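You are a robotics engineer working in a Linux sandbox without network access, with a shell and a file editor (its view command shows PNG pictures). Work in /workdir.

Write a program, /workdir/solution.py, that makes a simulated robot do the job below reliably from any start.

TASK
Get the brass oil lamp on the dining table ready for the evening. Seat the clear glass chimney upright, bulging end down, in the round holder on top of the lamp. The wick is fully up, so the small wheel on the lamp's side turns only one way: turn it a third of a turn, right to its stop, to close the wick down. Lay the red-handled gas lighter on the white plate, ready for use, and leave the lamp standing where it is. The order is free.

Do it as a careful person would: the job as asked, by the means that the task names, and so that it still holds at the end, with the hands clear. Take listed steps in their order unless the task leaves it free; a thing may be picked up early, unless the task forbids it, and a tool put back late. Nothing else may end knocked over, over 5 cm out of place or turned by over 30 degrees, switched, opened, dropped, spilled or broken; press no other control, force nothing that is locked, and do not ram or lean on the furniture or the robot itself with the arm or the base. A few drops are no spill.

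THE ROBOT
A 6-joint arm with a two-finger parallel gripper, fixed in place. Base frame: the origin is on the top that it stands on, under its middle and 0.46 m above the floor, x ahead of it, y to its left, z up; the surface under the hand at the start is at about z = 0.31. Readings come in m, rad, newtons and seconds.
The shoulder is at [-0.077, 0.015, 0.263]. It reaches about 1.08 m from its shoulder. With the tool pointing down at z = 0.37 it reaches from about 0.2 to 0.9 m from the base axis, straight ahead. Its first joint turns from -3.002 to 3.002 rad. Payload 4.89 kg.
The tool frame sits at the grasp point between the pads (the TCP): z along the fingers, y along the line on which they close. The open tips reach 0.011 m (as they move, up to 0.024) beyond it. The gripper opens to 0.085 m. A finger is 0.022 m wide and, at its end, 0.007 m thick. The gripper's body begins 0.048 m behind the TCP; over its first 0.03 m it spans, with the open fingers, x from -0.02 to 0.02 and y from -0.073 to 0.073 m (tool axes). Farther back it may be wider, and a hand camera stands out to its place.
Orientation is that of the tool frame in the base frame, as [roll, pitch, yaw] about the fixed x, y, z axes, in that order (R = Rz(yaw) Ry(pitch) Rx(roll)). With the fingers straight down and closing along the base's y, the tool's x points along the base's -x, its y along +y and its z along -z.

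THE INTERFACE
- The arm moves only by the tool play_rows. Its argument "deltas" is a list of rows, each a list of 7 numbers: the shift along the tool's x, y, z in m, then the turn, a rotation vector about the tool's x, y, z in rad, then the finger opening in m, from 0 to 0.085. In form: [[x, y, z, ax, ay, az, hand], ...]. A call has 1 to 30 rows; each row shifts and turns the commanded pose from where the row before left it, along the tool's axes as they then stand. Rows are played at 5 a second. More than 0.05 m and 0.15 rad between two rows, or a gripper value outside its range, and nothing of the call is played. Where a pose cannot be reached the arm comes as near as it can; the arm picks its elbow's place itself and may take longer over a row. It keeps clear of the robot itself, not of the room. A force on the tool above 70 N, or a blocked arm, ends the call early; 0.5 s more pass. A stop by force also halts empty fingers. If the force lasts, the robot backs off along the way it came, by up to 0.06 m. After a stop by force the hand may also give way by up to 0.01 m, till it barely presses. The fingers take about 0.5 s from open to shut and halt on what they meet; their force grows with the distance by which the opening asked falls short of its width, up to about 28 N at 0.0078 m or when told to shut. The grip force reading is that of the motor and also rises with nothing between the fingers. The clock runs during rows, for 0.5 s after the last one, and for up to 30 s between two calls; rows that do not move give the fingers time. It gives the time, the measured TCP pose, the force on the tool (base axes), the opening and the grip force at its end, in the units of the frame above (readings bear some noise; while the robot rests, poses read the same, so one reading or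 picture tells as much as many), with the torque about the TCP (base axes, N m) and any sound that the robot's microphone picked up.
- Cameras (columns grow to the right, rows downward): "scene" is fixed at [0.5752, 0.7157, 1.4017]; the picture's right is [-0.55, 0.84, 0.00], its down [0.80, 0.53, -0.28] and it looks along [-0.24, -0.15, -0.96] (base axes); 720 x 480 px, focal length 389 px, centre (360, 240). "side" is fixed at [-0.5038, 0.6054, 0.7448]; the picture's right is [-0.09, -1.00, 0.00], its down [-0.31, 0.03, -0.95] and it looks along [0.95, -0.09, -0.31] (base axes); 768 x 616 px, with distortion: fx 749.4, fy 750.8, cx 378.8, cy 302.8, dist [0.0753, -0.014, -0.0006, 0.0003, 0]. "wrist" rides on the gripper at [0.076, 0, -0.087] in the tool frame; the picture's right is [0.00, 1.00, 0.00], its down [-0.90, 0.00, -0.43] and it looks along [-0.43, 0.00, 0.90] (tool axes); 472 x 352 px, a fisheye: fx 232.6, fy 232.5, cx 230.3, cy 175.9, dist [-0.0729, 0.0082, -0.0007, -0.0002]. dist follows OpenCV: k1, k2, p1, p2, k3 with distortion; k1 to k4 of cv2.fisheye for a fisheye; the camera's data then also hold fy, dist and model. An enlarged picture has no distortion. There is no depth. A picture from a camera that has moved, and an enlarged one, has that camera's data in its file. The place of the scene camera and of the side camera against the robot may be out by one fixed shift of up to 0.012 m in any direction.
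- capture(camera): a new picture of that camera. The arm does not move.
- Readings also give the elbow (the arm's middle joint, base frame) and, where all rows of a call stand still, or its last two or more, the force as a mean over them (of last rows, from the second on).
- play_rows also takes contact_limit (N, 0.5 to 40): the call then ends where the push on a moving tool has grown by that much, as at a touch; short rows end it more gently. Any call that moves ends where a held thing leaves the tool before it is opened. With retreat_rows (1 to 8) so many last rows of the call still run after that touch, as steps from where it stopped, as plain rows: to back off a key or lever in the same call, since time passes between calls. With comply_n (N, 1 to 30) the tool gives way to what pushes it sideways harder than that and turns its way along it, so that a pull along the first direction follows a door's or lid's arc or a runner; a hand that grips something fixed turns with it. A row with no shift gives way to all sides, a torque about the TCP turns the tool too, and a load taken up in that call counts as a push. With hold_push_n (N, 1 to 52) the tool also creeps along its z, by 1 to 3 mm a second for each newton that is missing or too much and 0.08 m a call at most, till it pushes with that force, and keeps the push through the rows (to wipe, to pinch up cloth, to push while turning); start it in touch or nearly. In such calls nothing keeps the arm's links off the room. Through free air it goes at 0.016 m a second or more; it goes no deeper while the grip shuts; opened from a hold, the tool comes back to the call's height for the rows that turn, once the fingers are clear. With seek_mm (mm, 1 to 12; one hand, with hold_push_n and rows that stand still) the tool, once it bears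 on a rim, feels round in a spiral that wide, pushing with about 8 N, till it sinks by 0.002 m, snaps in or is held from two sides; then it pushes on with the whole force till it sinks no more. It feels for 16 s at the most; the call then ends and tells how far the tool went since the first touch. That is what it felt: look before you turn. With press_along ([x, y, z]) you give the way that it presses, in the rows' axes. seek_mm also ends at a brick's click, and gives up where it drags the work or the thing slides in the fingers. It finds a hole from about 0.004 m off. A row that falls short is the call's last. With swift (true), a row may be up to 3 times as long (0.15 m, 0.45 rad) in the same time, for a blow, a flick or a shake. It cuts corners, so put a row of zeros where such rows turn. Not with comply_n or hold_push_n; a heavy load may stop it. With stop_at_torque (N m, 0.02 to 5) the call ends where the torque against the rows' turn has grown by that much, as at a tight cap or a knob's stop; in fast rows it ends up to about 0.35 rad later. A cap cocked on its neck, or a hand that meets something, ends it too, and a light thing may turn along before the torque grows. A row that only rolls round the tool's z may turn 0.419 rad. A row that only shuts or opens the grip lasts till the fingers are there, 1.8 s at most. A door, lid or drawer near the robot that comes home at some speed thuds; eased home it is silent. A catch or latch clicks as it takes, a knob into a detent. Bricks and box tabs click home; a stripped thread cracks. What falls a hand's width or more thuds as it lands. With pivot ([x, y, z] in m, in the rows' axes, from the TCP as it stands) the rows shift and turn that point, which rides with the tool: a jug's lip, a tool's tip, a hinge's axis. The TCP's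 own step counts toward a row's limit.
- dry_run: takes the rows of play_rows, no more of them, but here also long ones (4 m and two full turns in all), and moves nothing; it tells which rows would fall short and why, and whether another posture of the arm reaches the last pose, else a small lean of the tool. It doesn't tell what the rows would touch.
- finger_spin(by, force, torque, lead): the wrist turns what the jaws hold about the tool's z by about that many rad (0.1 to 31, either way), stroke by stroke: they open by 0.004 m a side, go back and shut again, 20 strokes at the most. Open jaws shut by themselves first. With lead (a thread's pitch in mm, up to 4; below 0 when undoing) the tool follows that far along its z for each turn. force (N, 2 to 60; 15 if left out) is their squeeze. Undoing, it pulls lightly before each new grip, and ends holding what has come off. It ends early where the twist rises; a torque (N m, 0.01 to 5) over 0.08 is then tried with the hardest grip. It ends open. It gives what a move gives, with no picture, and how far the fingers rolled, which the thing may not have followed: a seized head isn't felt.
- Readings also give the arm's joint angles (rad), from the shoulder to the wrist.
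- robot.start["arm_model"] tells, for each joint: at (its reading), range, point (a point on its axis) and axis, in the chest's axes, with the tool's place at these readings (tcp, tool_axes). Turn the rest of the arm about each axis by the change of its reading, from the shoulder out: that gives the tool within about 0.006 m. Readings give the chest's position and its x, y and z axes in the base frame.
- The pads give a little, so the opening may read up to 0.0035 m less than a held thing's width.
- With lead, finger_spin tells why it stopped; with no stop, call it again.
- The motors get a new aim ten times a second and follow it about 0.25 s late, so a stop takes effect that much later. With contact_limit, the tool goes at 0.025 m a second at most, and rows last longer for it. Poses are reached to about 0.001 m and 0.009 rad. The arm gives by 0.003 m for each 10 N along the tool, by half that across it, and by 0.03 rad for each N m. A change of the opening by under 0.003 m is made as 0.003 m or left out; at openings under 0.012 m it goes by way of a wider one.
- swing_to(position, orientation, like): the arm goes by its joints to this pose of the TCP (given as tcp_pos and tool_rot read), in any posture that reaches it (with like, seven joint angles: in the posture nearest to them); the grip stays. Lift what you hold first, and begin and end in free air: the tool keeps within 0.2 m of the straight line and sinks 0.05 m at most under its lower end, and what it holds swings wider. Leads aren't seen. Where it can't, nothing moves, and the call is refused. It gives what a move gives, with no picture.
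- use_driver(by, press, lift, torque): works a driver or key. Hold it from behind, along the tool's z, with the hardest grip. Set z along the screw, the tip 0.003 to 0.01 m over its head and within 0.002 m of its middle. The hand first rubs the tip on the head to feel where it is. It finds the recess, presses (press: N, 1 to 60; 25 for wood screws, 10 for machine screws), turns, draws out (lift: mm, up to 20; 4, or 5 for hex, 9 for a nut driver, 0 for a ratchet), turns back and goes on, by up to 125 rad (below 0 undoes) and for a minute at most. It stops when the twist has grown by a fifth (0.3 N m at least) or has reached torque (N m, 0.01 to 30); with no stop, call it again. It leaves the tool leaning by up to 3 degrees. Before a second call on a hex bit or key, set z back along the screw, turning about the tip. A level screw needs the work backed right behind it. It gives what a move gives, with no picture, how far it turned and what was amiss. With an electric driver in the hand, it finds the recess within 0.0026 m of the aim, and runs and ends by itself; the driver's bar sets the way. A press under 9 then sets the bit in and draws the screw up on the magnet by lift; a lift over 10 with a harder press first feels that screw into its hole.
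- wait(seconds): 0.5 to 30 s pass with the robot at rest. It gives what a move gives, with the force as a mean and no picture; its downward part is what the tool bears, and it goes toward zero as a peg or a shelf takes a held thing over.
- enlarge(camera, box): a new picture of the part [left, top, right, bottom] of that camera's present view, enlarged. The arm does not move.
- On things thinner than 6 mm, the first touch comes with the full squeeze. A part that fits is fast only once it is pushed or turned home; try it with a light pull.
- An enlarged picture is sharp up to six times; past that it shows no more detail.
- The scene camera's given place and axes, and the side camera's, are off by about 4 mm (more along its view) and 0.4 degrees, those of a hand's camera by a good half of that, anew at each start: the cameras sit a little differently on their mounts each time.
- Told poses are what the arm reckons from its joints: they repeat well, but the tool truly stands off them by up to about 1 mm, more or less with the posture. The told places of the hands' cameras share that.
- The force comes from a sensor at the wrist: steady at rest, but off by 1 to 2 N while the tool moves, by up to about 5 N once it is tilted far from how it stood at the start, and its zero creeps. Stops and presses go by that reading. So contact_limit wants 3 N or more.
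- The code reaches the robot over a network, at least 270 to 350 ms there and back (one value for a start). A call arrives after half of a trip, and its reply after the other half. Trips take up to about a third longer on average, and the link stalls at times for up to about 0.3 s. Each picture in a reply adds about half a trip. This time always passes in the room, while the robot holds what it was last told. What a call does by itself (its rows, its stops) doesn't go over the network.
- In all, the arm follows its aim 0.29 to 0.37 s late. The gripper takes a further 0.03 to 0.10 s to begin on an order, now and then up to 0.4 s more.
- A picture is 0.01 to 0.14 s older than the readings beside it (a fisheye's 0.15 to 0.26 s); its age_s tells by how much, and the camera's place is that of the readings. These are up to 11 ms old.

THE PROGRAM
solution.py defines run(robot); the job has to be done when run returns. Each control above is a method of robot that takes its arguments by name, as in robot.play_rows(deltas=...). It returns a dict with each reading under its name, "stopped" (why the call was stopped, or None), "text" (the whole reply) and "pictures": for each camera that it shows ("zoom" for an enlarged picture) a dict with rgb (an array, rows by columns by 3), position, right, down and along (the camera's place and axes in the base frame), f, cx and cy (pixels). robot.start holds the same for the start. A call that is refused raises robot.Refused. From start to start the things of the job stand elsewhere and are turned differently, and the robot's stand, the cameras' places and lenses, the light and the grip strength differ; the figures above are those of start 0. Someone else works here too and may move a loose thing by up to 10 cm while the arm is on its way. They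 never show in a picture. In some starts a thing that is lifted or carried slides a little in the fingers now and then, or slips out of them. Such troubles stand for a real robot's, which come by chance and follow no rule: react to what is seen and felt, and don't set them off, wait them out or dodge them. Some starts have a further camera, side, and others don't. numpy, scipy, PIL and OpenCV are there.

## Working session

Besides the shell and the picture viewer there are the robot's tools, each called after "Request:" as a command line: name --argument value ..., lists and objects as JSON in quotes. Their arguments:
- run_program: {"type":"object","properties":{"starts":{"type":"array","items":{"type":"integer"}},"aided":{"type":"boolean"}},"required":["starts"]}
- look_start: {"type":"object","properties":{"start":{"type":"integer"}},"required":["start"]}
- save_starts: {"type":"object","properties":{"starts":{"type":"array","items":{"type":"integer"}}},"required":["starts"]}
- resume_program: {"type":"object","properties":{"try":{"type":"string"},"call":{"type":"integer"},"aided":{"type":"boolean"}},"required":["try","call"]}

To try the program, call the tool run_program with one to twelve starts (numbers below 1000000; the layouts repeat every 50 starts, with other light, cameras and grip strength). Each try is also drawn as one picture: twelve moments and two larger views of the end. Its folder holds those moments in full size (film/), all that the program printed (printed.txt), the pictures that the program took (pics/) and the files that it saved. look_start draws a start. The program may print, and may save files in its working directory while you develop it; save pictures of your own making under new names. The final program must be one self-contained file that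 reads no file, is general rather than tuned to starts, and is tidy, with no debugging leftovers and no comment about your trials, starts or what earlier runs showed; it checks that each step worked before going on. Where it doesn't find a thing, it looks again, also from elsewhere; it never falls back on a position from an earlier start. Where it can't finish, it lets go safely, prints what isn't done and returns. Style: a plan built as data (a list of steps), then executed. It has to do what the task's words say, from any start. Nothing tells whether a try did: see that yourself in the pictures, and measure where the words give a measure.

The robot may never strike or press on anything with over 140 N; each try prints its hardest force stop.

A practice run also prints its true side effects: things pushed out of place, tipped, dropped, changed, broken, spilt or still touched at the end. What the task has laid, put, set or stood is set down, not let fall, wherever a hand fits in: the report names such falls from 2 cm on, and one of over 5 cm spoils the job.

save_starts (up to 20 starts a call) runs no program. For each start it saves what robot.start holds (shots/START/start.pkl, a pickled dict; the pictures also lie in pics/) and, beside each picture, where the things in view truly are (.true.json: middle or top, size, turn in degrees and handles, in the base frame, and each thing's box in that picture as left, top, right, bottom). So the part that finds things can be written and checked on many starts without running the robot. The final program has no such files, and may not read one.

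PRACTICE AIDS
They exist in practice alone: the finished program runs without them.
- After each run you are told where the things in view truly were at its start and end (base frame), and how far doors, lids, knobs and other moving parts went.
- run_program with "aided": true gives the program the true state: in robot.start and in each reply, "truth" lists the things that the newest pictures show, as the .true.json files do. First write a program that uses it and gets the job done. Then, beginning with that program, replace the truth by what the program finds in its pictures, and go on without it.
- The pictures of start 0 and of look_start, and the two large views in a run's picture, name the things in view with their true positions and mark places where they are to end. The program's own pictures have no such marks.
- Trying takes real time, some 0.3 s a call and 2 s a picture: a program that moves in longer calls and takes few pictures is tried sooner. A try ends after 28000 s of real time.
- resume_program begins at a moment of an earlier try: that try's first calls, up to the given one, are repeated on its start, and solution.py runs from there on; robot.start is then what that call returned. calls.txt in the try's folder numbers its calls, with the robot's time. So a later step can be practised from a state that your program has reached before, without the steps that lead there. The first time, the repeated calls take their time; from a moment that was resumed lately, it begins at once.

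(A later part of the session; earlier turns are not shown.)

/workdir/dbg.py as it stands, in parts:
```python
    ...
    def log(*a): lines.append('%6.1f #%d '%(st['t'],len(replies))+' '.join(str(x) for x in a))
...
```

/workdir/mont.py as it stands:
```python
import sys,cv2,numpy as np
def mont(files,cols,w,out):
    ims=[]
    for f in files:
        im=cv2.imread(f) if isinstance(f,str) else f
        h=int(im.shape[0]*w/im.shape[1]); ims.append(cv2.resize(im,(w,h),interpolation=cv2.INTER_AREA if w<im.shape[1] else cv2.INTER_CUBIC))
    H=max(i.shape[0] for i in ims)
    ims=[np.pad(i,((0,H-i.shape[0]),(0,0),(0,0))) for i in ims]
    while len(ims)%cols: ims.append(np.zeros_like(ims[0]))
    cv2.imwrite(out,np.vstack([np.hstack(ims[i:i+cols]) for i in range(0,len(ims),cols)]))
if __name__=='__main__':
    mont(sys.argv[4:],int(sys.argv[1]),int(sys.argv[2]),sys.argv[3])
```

```bash
cd /workdir && cat runs/009_start6/log.txt | cut -c1-170; echo; grep -hE "TRUTH|SOUND" runs/009_start{1,2,3,4,5,7,9,10,12,13,14}/log.txt -H | sed 's/runs.009_//; s/log.txt//' | cut -c1-190
```

```text
   0.0 #0 == find the things on the table 1
   0.0 #2 spot scene lamp 0.57 [525.4 612.3 311.9] err [6.4 1.3]
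   0.0 #2 spot scene plate 0.55 [ 87.  461.4 310. ] err [ 5.  -1.6]
   0.0 #2 spot scene lighter 0.46 [261.7 685.7 310. ] err [2.3 0.7]
   0.0 #3 spot scene chimney 0.57 [663.4 601.1 310. ] err [6.4 1.1]
   0.0 #3 == measure the lamp and the cameras 1
  12.7 #6 spot wrist lamp 0.60 [519.1 609.7 307.5] err [ 0.1 -1.3]
  23.5 #10 spot wrist lamp 0.44 [519.7 612.8 308.1] err [0.7 1.8]
  23.5 #10 cal [ 1.8 -0.3 -2.1] [-6.  -1.5 -1.9]
  23.5 #10 == turn the wick wheel to its stop 2
  29.6 #13 spot wrist lamp 0.60 [519.  610.5 310.3] err [-0.  -0.5]
  29.6 #13 plan_wheel [80.  57.3  0.  46. ]
  41.8 #18 grip wheel 0.0217
  49.3 #23 torque 0.056 wound 0 true 108.6
  56.4 #28 torque 0.033 wound 0 true 108.6
  60.5 #30 grip wheel 0.0217
  70.8 #34 grip wheel 0.0217
  80.9 #38 grip wheel 0.0217
  90.1 #43 torque -0.046 wound 92 true -0.0
  97.4 #48 torque 0.114 wound 92 true -0.0
 101.9 #50 == lay the lighter on the plate 5
 109.1 #53 spot wrist plate 0.48 [ 82.5 461.6 310. ] err [ 0.5 -1.4]
 114.0 #55 spot wrist lighter 0.47 [259.2 685.5 310. ] err [-0.2  0.6]
 114.0 #55 plan_lighter [  0.  -57.3   0. ]
 119.7 #58 spot wrist lighter 0.41 [256.3 687.3 310. ] err [-3.1  2.3]
 127.0 #60 grip lighter 0.022
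 132.2 #63 still plate_outline True 0.38 [0.5 0.8 0. ]
 139.8 #65 stopped stopped in row 19: the force on the tool changed by as much as was asked; the commanded po [0.1176, 0.4415, 0.3596] [-0.3  0.4 -0.1]
 139.8 #65 touch lighter 3.0 [-0.3  0.4 -0.1]
 141.5 #66 TRUTH gas lighter [0.051, 0.48, 0.347] 150.0 0 -> [0.05, 0.48, 0.34] 150.0 4 tcp [0.1176, 0.4415, 0.3596] w 0.046
 148.5 #70 spot wrist plate 0.46 [ 82.3 463.  310. ] err [ 0.3 -0. ]
 148.5 #71 spot wrist lighter 0.45 [110.6 446.9 322. ] err [-0.1  1.9]
 148.5 #71 == seat the chimney in the holder 4
 154.2 #74 spot wrist lamp 0.60 [518.6 610.5 310.2] err [-0.4 -0.5]
 168.2 #78 spot wrist chimney 0.62 [657.3 599.  310. ] err [ 0.3 -1. ]
 176.6 #80 grip chimney 0.038
 178.9 #81 TRUTH lamp chimney [0.657, 0.6, 0.4] -58.0 0 -> [0.671, 0.625, 0.403] -60.0 13 tcp [0.6311, 0.5729, 0.5844] w 0.0
 178.9 #81 stopped stopped in row 8: the held thing left the tool; the commanded pose is now the measured one [0.6311, 0.5729, 0.5844] [ 0.1 -1.3 -0.8]
 178.9 #81 PRINT Trouble in 'seat the chimney in the holder': the arm was stopped: stopped in row 8: the held thing left the tool; the commanded pose is now the measured 
 180.8 #82 TRUTH lamp chimney [0.671, 0.625, 0.403] -60.0 13 -> [0.657, 0.61, 0.4] -60.0 0 tcp [0.6312, 0.5727, 0.5844] w 0.0
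 185.4 #84 == seat the chimney in the holder 4
 188.0 #87 spot wrist lamp 0.61 [518.9 610.8 310.2] err [-0.1 -0.2]
 192.2 #90 spot wrist chimney 0.58 [656.5 608.3 310. ] err [ 0.5 -0.7]
 195.3 #93 spot wrist chimney 0.62 [656.5 608.6 310. ] err [ 0.5 -0.4]
 203.8 #95 grip chimney 0.038
 206.8 #97 held 0.72 foot [-0.7  1.   0.8] tilt [0.9 0.1]
 210.3 #99 held 0.69 foot [-0.8 -0.5 -0.3] tilt [-0.2  0.2]
 210.3 #100 still lamp_round True 0.37 [-0.3 -0.1  0. ]
 219.0 #102 stopped stopped in row 21: the force on the tool changed by as much as was asked; the commanded po [0.5176, 0.609, 0.5561] [ 0.2 -1.6  0.5]
 219.0 #102 touch chimney 1.5 [ 0.2 -1.6  0.5]
 226.5 #107 seated 0.70 [-0.1  0.1  1.7] [-0.1 -0.4]
 226.5 #107 == seat the chimney in the holder 1
 226.5 #108 seated 0.70 [-0.1  0.2  1.6] [-0.1 -0.4]
 226.5 #108 == lay the lighter on the plate 1
 233.5 #111 spot wrist plate 0.47 [ 80.7 461.9 310. ] err [-1.3 -1.1]
 233.5 #112 spot wrist lighter 0.46 [108.9 445.7 322. ] err [-1.8  0.7]
 233.5 #112 == take the hand clear 1
 238.7 #114 PRINT The lamp is ready.

start1/: 128.5 #62 TRUTH gas lighter [0.326, 0.822, 0.363] 0.0 1 -> [0.119, 0.524, 0.426] -30.0 4 tcp [0.0479, 0.5657, 0.4476] w 0.022
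start2/: 131.4 #64 TRUTH gas lighter [0.464, 0.69, 0.365] -100.0 0 -> [0.022, 0.573, 0.427] -70.0 4 tcp [-0.0032, 0.6399, 0.4465] w 0.022
start3/: 140.1 #68 TRUTH gas lighter [0.132, 0.487, 0.346] -70.0 0 -> [0.135, 0.478, 0.339] -67.0 5 tcp [0.102, 0.569, 0.3603] w 0.0461
start4/: 160.6 #70 TRUTH gas lighter [0.038, 0.545, 0.346] -70.0 0 -> [0.039, 0.544, 0.34] -70.0 3 tcp [0.0084, 0.6257, 0.36] w 0.0461
start5/: 143.2 #62 TRUTH gas lighter [0.425, 0.82, 0.324] 0.0 0 -> [0.426, 0.821, 0.325] 0.0 6 tcp [0.3338, 0.8201, 0.3384] w 0.022
start5/: 145.0 #63 TRUTH gas lighter [0.426, 0.821, 0.325] 0.0 6 -> [0.424, 0.824, 0.324] 0.0 0 tcp [0.3337, 0.8204, 0.3763] w 0.0
start5/: 176.1 #76 TRUTH gas lighter [0.424, 0.824, 0.324] 0.0 0 -> [0.425, 0.826, 0.326] -1.0 9 tcp [0.3375, 0.8253, 0.3394] w 0.022
start5/: 181.9 #78 TRUTH gas lighter [0.425, 0.826, 0.367] -1.0 9 -> [0.24, 0.502, 0.424] -70.0 5 tcp [0.2107, 0.5835, 0.4482] w 0.022
start5/: 191.4 #82 TRUTH gas lighter [0.241, 0.502, 0.344] -70.0 6 -> [0.241, 0.501, 0.34] -70.0 3 tcp [0.2111, 0.5835, 0.3623] w 0.022
start5/: 193.3 #83 TRUTH gas lighter [0.241, 0.501, 0.34] -70.0 3 -> [0.245, 0.493, 0.339] -71.0 5 tcp [0.2113, 0.5835, 0.3624] w 0.046
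start9/: 153.2 #68 TRUTH gas lighter [0.396, 0.436, 0.343] -50.0 2 -> [0.397, 0.435, 0.34] -50.0 6 tcp [0.3393, 0.5048, 0.3592] w 0.046
start10/: 146.6 #67 TRUTH gas lighter [0.025, 0.589, 0.341] 150.0 3 -> [0.024, 0.59, 0.34] 150.0 6 tcp [0.0917, 0.5503, 0.3593] w 0.0459
start12/: 134.6 #65 TRUTH gas lighter [0.426, 0.82, 0.363] 0.0 1 -> [0.2, 0.548, 0.427] -70.0 4 tcp [0.1705, 0.6295, 0.4478] w 0.0221
start13/: 134.9 #67 TRUTH gas lighter [-0.032, 0.603, 0.347] -150.0 1 -> [-0.034, 0.602, 0.34] -150.0 7 tcp [0.0309, 0.6398, 0.3603] w 0.0459
start13/: 174.6 #85 TRUTH lamp chimney [0.752, 0.635, 0.4] 53.0 0 -> [0.744, 0.626, 0.4] 53.0 0 tcp [0.7332, 0.6174, 0.5476] w 0.0
start14/: 145.2 #69 TRUTH gas lighter [0.052, 0.546, 0.347] -180.0 0 -> [0.044, 0.545, 0.339] -179.0 3 tcp [0.1295, 0.5463, 0.359] w 0.0461
```

```bash
cd /workdir && cat > stats.py <<'EOF'
import sys,glob,re,numpy as np
from collections import defaultdict
np.set_printoptions(precision=2,suppress=True,linewidth=170)
S=defaultdict(list); nums=lambda s:[float(x) for x in re.findall(r'-?\d+\.?\d*',s)]
for f in sorted(sum((glob.glob(a+'/log.txt') for a in sys.argv[1:]),[])):
    name=f.split('/')[1]; cal=False; tq=[]
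    for l in open(f):
        w=l.split(); k=w[2]; rest=' '.join(w[3:])
        if k=='cal': cal=True; S['cal'].append((name,np.abs(nums(rest))))
        if k=='spot':
            if 'NONE' in l: print(name,l.strip()); continue
            n=nums(' '.join(w[5:])); S[f'spot {w[3]} {w[4]} {"cal" if cal else "raw"}'].append((name,[n[0],np.hypot(*n[4:6]) if len(n)>5 else 0]))
        if k=='still':
            n=nums(' '.join(w[5:])); S['still '+w[3]].append((name,[n[0],np.hypot(*n[1:3])]))
            if w[4]!='True': print(name,l.strip())
        if k=='held': n=nums(rest); S['held'].append((name,[n[0],np.linalg.norm(n[1:4]),np.hypot(*n[4:6])]))
        if k=='seated': n=nums(rest); S['seated'].append((name,[n[0],np.linalg.norm(n[1:4]),np.hypot(*n[4:6])]))
        if k=='touch': S['touch '+w[3]].append((name,[float(w[4]) if w[4]!='None' else -99]))
        if k=='grip': S['grip '+w[3]].append((name,[1000*float(w[4])]))
        if k=='torque':
            tq.append(nums(rest))
            if len(tq)==2: S['torque '+('probe' if tq[0][1]==0 else 'stop')].append((name,[tq[1][0]-tq[0][0],tq[0][1]])); tq=[]
for k in sorted(S):
    A=np.array([v for _,v in S[k]]); print('%-26s'%k,len(A),'min',A.min(0),'med',np.median(A,0),'max',A.max(0),S[k][A[:,0].argmin()][0][4:],S[k][A[:,min(1,A.shape[1]-1)].argmax()][0][4:])
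EOF
python3 stats.py 'runs/009_*'
```

```text
cal                        12 min [0.4 0.1 0.3 0.  0.5 0.7] med [1.45 0.8  1.6  6.8  7.55 7.85] max [ 2.5  2.2  6.5 14.  12.4 14.2] start4 start12
grip chimney               14 min [38.] med [40.] max [40.9] start6 start1
grip lighter               13 min [22.] med [22.] max [22.1] start1 start10
grip wheel                 48 min [21.5] med [21.65] max [21.8] start9 start3
held                       25 min [0.53 0.3  0.  ] med [0.68 0.71 0.42] max [ 0.72 37.66  2.21] start4 start4
seated                     24 min [0.52 0.67 0.2 ] med [0.7  1.49 0.34] max [0.71 2.37 0.51] start5 start10
spot scene chimney raw     12 min [0.51 6.49] med [ 0.57 10.42] max [ 0.63 15.53] start14 start10
spot scene lamp raw        12 min [0.4  3.31] med [ 0.53 10.51] max [ 0.61 14.84] start13 start14
spot scene lighter raw     12 min [0.46 2.4 ] med [ 0.48 10.85] max [ 0.51 20.17] start13 start14
spot scene plate raw       12 min [0.49 5.25] med [ 0.53 10.36] max [ 0.6  16.53] start7 start14
spot wrist chimney cal     15 min [0.5 0.1] med [0.58 0.71] max [0.67 1.63] start13 start12
spot wrist lamp cal        26 min [0.57 0.2 ] med [0.6 0.6] max [0.62 1.34] start3 start10
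spot wrist lamp raw        24 min [0.36 0.1 ] med [0.59 1.86] max [0.62 3.  ] start10 start10
spot wrist lighter cal     50 min [0.36 0.22] med [0.45 1.54] max [0.48 4.29] start3 start5
spot wrist plate cal       37 min [0.43 0.  ] med [0.47 1.26] max [0.5  2.08] start3 start12
still lamp_round           12 min [0.28 0.2 ] med [0.38 0.62] max [0.4  1.35] start1 start14
still plate_outline        12 min [0.29 0.92] med [0.39 1.46] max [0.49 2.33] start2 start9
torque probe               12 min [-0.09  0.  ] med [-0.  0.] max [0.02 0.  ] start9 start1
torque stop                12 min [ 0.13 92.  ] med [ 0.2 92. ] max [ 0.34 92.  ] start9 start1
touch chimney              12 min [1.] med [1.6] max [3.5] start12 start4
touch lighter              12 min [1.] med [2.7] max [12.1] start2 start5
```

```bash
cd /workdir && grep -A14 "grip chimney" runs/009_start4/log.txt | cut -c1-150; grep -E "plan_lighter" runs/009_*/log.txt | cut -c10-90; ls runs/009_start4/pics/*zoom.png | tail -6; python3 mont.py 3 472 m.png $(ls runs/009_start4/pics/*zoom.png | tail -7 | head -6)
```

```text
 202.7 #85 grip chimney 0.04
 205.8 #87 held 0.53 foot [  5.2   0.1 -37.3] tilt [-1.3 -1.5]
 210.0 #89 held 0.70 foot [-2.5 -0.4 -9.9] tilt [0.2 2.2]
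 212.6 #91 held 0.66 foot [-0.   0.4  0.4] tilt [-0.  -0.1]
 212.6 #92 still lamp_round True 0.40 [ 0.3 -0.3  0. ]
 221.3 #94 stopped stopped in row 21: the force on the tool changed by as much as was asked; the commanded po [0.4627, 0.6576, 0.604] [-2.4 -1.2  4.5]
 221.3 #94 touch chimney 3.5 [-2.4 -1.2  4.5]
 228.2 #98 seated 0.70 [ 0.9 -0.3  0.8] [-0.2 -0. ]
 228.2 #98 == seat the chimney in the holder 1
 228.2 #99 seated 0.70 [ 1.  -0.1  0.8] [-0.2 -0.1]
 228.2 #99 == lay the lighter on the plate 1
 233.6 #101 spot wrist plate 0.48 [ 25.6 579.8 310. ] err [-0.4 -0.2]
 233.6 #102 spot wrist lighter 0.46 [ 13.8 608.9 322. ] err [-1.2 -0.9]
 233.6 #102 == take the hand clear 1
 237.9 #103 PRINT The lamp is ready.
start1/log.txt: 109.8 #55 plan_lighter [20.  57.3  0. ]
start10/log.txt: 119.2 #56 plan_lighter [  0.  -57.3   0. ]
start12/log.txt: 112.9 #57 plan_lighter [ 30.  -57.3   0. ]
start13/log.txt: 106.5 #55 plan_lighter [-10.  -57.3   0. ]
start14/log.txt: 117.4 #58 plan_lighter [  0.  -57.3   0. ]
start2/log.txt: 111.9 #57 plan_lighter [-20.  -57.3   0. ]
start3/log.txt: 108.4 #56 plan_lighter [ 30.  -57.3   0. ]
start4/log.txt: 127.2 #58 plan_lighter [ 30.  -57.3   0. ]
start5/log.txt: 128.0 #57 plan_lighter [ 40.  -57.3   6. ]
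start5/log.txt: 163.2 #71 plan_lighter [30.  57.3  9. ]
start6/log.txt: 114.0 #55 plan_lighter [  0.  -57.3   0. ]
start7/log.txt: 115.1 #57 plan_lighter [ 30.  -57.3   0. ]
start9/log.txt: 119.4 #57 plan_lighter [ 40.  -57.3   0. ]
runs/009_start4/pics/113_zoom.png
runs/009_start4/pics/115_zoom.png
runs/009_start4/pics/117_zoom.png
runs/009_start4/pics/118_zoom.png
runs/009_start4/pics/125_zoom.png
runs/009_start4/pics/126_zoom.png
```

View /workdir/m.png

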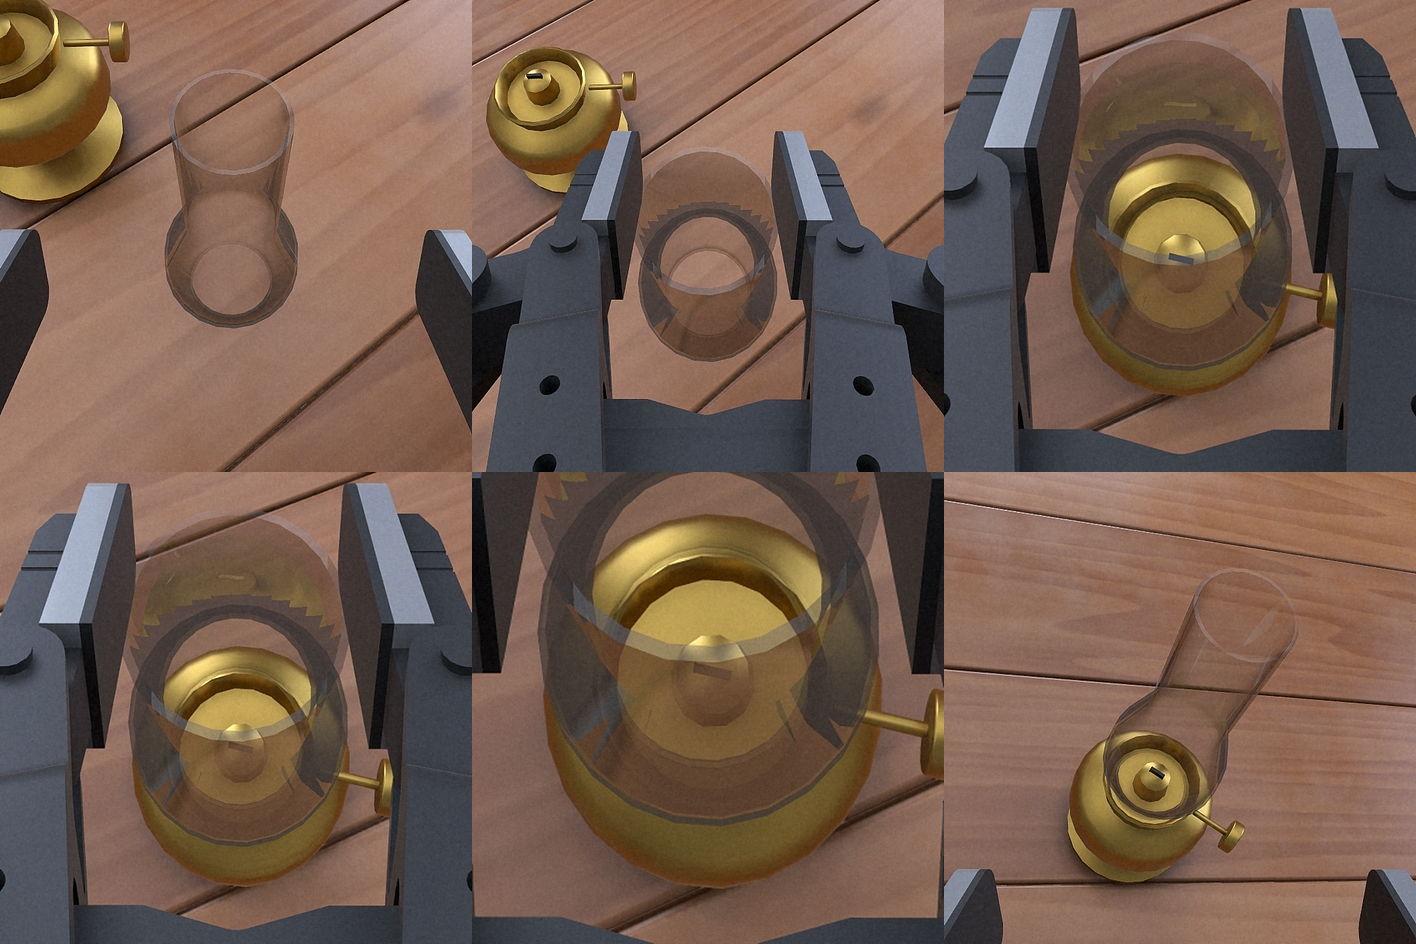

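```bash
cd /workdir && wc -l src/*.py dbg.py && cat src/a_head.py src/b_arm.py src/c_things.py
```

```text
   86 src/a_head.py
  108 src/b_arm.py
   88 src/c_things.py
  238 src/d_plan.py
  128 src/e_robot.py
  330 src/f_see.py
  439 src/g_job.py
   67 dbg.py
 1484 total
"""Gets the oil lamp ready: wick wheel to its stop, lighter on the plate, chimney in the holder."""
import itertools
from contextlib import suppress
from dataclasses import dataclass

import cv2
import numpy as np
from scipy.spatial.transform import Rotation

UP = np.array([0.0, 0.0, 1.0])
TABLE_Z = 0.31


class Trouble(Exception):
    """A step did not work out."""


def unit(v):
    v = np.asarray(v, float)
    return v / np.linalg.norm(v, axis=-1, keepdims=True)


def distance(a, b):
    return np.linalg.norm(np.subtract(a, b), axis=-1)


def heading(angle):
    """The level unit vector at this angle from the base's x."""
    angle = np.asarray(angle, float)
    return np.stack([np.cos(angle), np.sin(angle), np.zeros_like(angle)], -1)


def wrap(angle):
    return (angle + np.pi) % (2 * np.pi) - np.pi


def turn(rotvec):
    return Rotation.from_rotvec(rotvec).as_matrix()


def on_table(xy, height=0.0):
    return np.array([xy[0], xy[1], TABLE_Z + height])


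def pose(position, axes):
    """A 4x4 pose from a position and a rotation matrix."""
    matrix = np.eye(4)
    matrix[:3, :3], matrix[:3, 3] = axes, position
    return matrix


def shifted(matrix, by):
    return pose(matrix[:3, 3] + by, matrix[:3, :3])


def backed_off(tool, by):
    return shifted(tool, -by * tool[:3, 2])


def upright(places, yaws):
    """Upright frames (n, 4, 4) at the places, turned by the yaws."""
    places, yaws = np.broadcast_arrays(places, np.asarray(yaws, float)[..., None])
    frames = np.tile(np.eye(4), (places.size // 3, 1, 1))
    frames[:, :3, :3], frames[:, :3, 3] = turn(yaws.reshape(-1, 3) * UP), places.reshape(-1, 3)
    return frames


def carried(matrix, points):
    """Points given in a pose's own frame, in the frame around it."""
    return np.asarray(points) @ matrix[:3, :3].T + matrix[:3, 3]


def turned_about(matrix, point, rotvec):
    rotation = turn(rotvec)
    return pose(point + rotation @ (matrix[:3, 3] - point), rotation @ matrix[:3, :3])


def hand_axes(yaw, lean, camera_side=1):
    """Tool axes with the fingers leaning from straight down toward `yaw` and closing level.

    The hand camera is on top for camera_side 1 and underneath for -1."""
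    z = np.sin(lean) * heading(yaw) - np.cos(lean) * UP
    x = camera_side * (np.cos(lean) * heading(yaw) + np.sin(lean) * UP)
    return np.column_stack([x, np.cross(z, x), z])


# ---------------------------------------------------------------- the arm's geometry

SHOULDER = np.array([0.06, 0.0, 0.263])
UPPER_ARM, FOREARM, WRIST_LINK, HAND_LENGTH = 0.425, 0.392, 0.1, 0.2421
UPPER_ARM_ASIDE, FOREARM_ASIDE, WRIST_ASIDE = 0.138, 0.007, 0.134
JOINT_LOW = np.array([-1.75, -0.45, 0.2, -1.1, 0.3, -3.02])
JOINT_HIGH = np.array([2.1, 1.5, 2.5, 4.7, 2.85, 3.02])
# The robot's own post stands behind the upper arm: (first joint, least second joint).
POST_LIMIT = np.array([(0.45, -0.45), (0.7, -0.31), (0.87, -0.28), (1.22, -0.27), (1.57, -0.165), (2.1, 0.045)])
CAMERA_AT = np.array([0.076, 0.0, -0.087])
CAMERA_LOOKS = np.array([-0.43, 0.0, 0.903])


def arm_frames(joints):
    """Points and directions along the arm for joint angles of shape (n, 6)."""
    q1, q2, q3, q4, q5, q6 = (np.atleast_2d(joints)[:, [i]] for i in range(6))
    out, aside = heading(q1[:, 0]), heading(q1[:, 0] + np.pi / 2)
    upper = np.sin(q2) * out + np.cos(q2) * UP
    fore = np.sin(q2 + q3) * out + np.cos(q2 + q3) * UP
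    pitch = q2 + q3 - q4
    link = np.cos(pitch) * out - np.sin(pitch) * UP
    z = aside * np.cos(q5) - (np.cos(pitch) * UP + np.sin(pitch) * out) * np.sin(q5)
    x = -link * np.cos(q6) - np.cross(z, link) * np.sin(q6)
    elbow = SHOULDER + UPPER_ARM * upper
    wrist = elbow + FOREARM * fore
    hub = wrist + WRIST_ASIDE * aside + WRIST_LINK * link
    tool = np.tile(np.eye(4), (len(hub), 1, 1))
    tool[:, :3, :] = np.stack([x, np.cross(z, x), z, hub + HAND_LENGTH * z], -1)
    return dict(aside=aside, elbow=elbow, wrist=wrist, hub=hub, link=link, tool=tool)


def joints_for(poses):
    """Joint angles (n, 6) for tool poses (n, 4, 4), elbow up; NaN where out of reach."""
    poses = np.asarray(poses).reshape(-1, 4, 4)
    x, z = poses[:, :3, 0], poses[:, :3, 2]
    hub = poses[:, :3, 3] - HAND_LENGTH * z - SHOULDER
    with np.errstate(invalid="ignore"):
        q1 = np.arctan2(hub[:, 1], hub[:, 0]) - np.arcsin(WRIST_ASIDE / np.hypot(hub[:, 0], hub[:, 1]))
        out, aside = heading(q1), heading(q1 + np.pi / 2)
        q5 = np.arccos((z * aside).sum(1))
        pitch = np.arctan2(-(z * out).sum(1), -z[:, 2])
        link = np.cos(pitch)[:, None] * out - np.sin(pitch)[:, None] * UP
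        wrist = hub - WRIST_LINK * link
        ahead, high = (wrist * out).sum(1), wrist[:, 2]
        q3 = np.arccos((ahead**2 + high**2 - UPPER_ARM**2 - FOREARM**2) / (2 * UPPER_ARM * FOREARM))
        q2 = np.arctan2(ahead, high) - np.arctan2(FOREARM * np.sin(q3), UPPER_ARM + FOREARM * np.cos(q3))
    q6 = np.arctan2(-(x * np.cross(z, link)).sum(1), -(x * link).sum(1))
    return np.stack([wrap(q1), q2, q3, q2 + q3 - pitch, q5, q6], 1)


def joint_room(joints):
    """How far (rad) each posture is from the nearest joint limit; negative when beyond it."""
    room = np.minimum(joints - JOINT_LOW, JOINT_HIGH - joints).min(1)
    room = np.minimum(room, joints[:, 1] - np.interp(joints[:, 0], *POST_LIMIT.T))
    return np.where(np.isnan(room), -1.0, room)


def hand_balls(opening):
    """Balls (x, y, z, radius) in the tool frame that cover the hand, without the finger tips."""
    balls = [(0, 0, z, 0.044) for z in (-0.17, -0.145, -0.12, -0.097)]
    balls += [(0.05, 0, -0.125, 0.03), (0.078, 0, -0.108, 0.034)]
    for side in (-1, 1):
        spread = opening / 2
        balls += [(0, side * 0.04, -0.085, 0.026), (0, side * (0.036 + 0.42 * spread), -0.062, 0.022),
                  (0, side * (0.026 + 0.65 * spread), -0.04, 0.019), (0, side * (0.014 + spread), -0.02, 0.016)]
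    return np.array(balls)


def tip_balls(opening):
    """Balls that cover the two finger tips."""
    ahead = 0.024 - 0.013 * (opening / 0.085) ** 2
    return np.array([(x, side * (opening / 2 + 0.0035), z, 0.005)
                     for x in (-0.007, 0.007) for side in (-1, 1) for z in (ahead - 0.004, ahead - 0.018)])


def arm_balls(frames):
    """Centres (n, m, 3) and radii (m) of balls that cover the arm's links."""
    aside, elbow, wrist, hub, link = (frames[k] for k in ("aside", "elbow", "wrist", "hub", "link"))
    z = frames["tool"][:, :3, 2]
    links = [(SHOULDER + UPPER_ARM_ASIDE * aside, elbow + UPPER_ARM_ASIDE * aside, 0.052, 18),
             (elbow + 0.02 * aside, elbow + 0.15 * aside, 0.06, 3),
             (elbow + FOREARM_ASIDE * aside, wrist + FOREARM_ASIDE * aside, 0.042, 13),
             (wrist - 0.015 * aside, wrist + WRIST_ASIDE * aside, 0.043, 6),
             (hub - 0.113 * link, hub + 0.012 * link, 0.043, 5),
             (hub - 0.02 * z, hub + 0.06 * z, 0.043, 4)]
    centres = [a[:, None] + np.linspace(0, 1, n)[:, None] * (b - a)[:, None] for a, b, _, n in links]
    return np.concatenate(centres, 1), np.concatenate([[r] * n for _, _, r, n in links])


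def gap_to(centres, radii, posts, table_edge):
    """The least gap (n) between balls and the table, or upright posts (x, y, radius, top)."""
    normal, offset = table_edge
    before = offset - centres[..., :2] @ normal
    gaps = [corner_distance(before, centres[..., 2] - TABLE_Z)]
    for x, y, radius, top in posts:
        gaps.append(corner_distance(np.hypot(centres[..., 0] - x, centres[..., 1] - y) - radius,
                                    centres[..., 2] - top))
    return (np.min(gaps, 0) - radii).min(1)


def corner_distance(a, b):
    return np.hypot(np.maximum(a, 0), np.maximum(b, 0)) + np.minimum(np.maximum(a, b), 0)


def placed_balls(tools, balls):
    return np.einsum("nij,mj->nmi", tools[:, :3, :3], balls[:, :3]) + tools[:, None, :3, 3], balls[:, 3]


# ---------------------------------------------------------------- the things (m, heights over the table)

LAMP_BODY = [(0.044, 0.049), (0.0498, 0.061), (0.0498, 0.072), (0.045, 0.081), (0.03, 0.091)]
HOLDER_FLOOR, HOLDER_FLOOR_RADIUS = 0.094, 0.0267
HOLDER_RIM, HOLDER_MOUTH_RADIUS = 0.107, 0.0305
WICK_TOP = 0.122
WHEEL_HEIGHT, WHEEL_OUT, WHEEL_RADIUS, WHEEL_THICK = 0.098, 0.064, 0.011, 0.008
WHEEL_TRAVEL = 2 * np.pi / 3
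CHIMNEY = [(0.0356, 0.04), (0.0335, 0.062), (0.0205, 0.102), (0.0198, 0.18)]
CHIMNEY_TALL, NECK_RADIUS, GLASS_THICK = 0.18, 0.0198, 0.0018
HANDLE_LONG, HANDLE_THICK, WAND_END, WAND_RADIUS = 0.11, 0.022, 0.195, 0.0045
PLATE_RADIUS, PLATE_RIM, PLATE_FLOOR = 0.1, 0.025, 0.012


@dataclass
class Layout:
    """What is known of the table. A place is the point on which a thing stands."""
    edge: tuple = None
    lamp: np.ndarray = None
    wheel_yaw: float = None
    chimney: np.ndarray = None
    lighter: np.ndarray = None
    lighter_yaw: float = None
    plate: np.ndarray = None

    def place(self, name):
        return getattr(self, name)

    def put(self, name, frame):
        """Notes that a thing stands at, or below, this frame."""
        setattr(self, name, self.grounded(name, frame[:3, 3]))
        yaw = np.arctan2(frame[1, 0], frame[0, 0])
        if name == "lamp":
            self.wheel_yaw = yaw
        elif name == "lighter":
            self.lighter_yaw = yaw

    def grounded(self, name, places):
        """The places at the height of what would bear the thing there: table, plate or holder."""
        places = np.array(places, float)
        places[..., 2] = TABLE_Z
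        if name == "lighter" and self.plate is not None:
            places[..., 2] += PLATE_FLOOR * (distance(places, self.plate) < PLATE_RADIUS)
        if name == "chimney" and self.lamp is not None:
            places[..., 2] += HOLDER_FLOOR * (distance(places, self.lamp) < HOLDER_MOUTH_RADIUS)
        return places

    def wheel(self):
        return self.lamp + WHEEL_OUT * heading(self.wheel_yaw) + WHEEL_HEIGHT * UP

    def seat(self):
        return self.lamp + HOLDER_FLOOR * UP

    def posts(self, without=()):
        """The things as upright cylinders (x, y, radius, top)."""
        parts = []
        if self.lamp is not None:
            parts += [("lamp", self.lamp, r, h) for r, h in
                      ((0.051, 0.075), (0.045, 0.084), (0.033, HOLDER_RIM), (0.012, WICK_TOP))]
            parts += [("wheel", self.wheel(), 0.012, WHEEL_RADIUS)]
        if self.chimney is not None:
            parts += [("chimney", self.chimney, 0.036, 0.085), ("chimney", self.chimney, 0.022, CHIMNEY_TALL)]
        if self.lighter is not None:
            parts += [("lighter", self.lighter + s * heading(self.lighter_yaw), 0.016, 0.03)
                      for s in np.arange(-0.045, WAND_END, 0.03)]
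        if self.plate is not None:
            parts += [("plate", self.plate, PLATE_RADIUS, PLATE_RIM)]
        return [(at[0], at[1], r, at[2] + h) for name, at, r, h in parts if name not in without]


def lighter_frame(place, yaw):
    """The frame under the handle's middle, x toward the wand's tip."""
    return pose(place, turn(yaw * UP))


def lighter_balls():
    return np.array([(s, 0, 0.011, 0.013 if s < 0.06 else 0.007) for s in np.arange(-0.045, WAND_END + 0.01, 0.02)])


def chimney_balls():
    return np.array([(0, 0, 0.02, 0.03), (0, 0, 0.048, 0.037), (0, 0, 0.085, 0.028), (0, 0, 0.12, 0.022)])


def in_hand(balls, frame):
    """A thing's balls in the tool frame, given the thing's frame there."""
    return np.column_stack([carried(frame, balls[:, :3]), balls[:, 3]])
```

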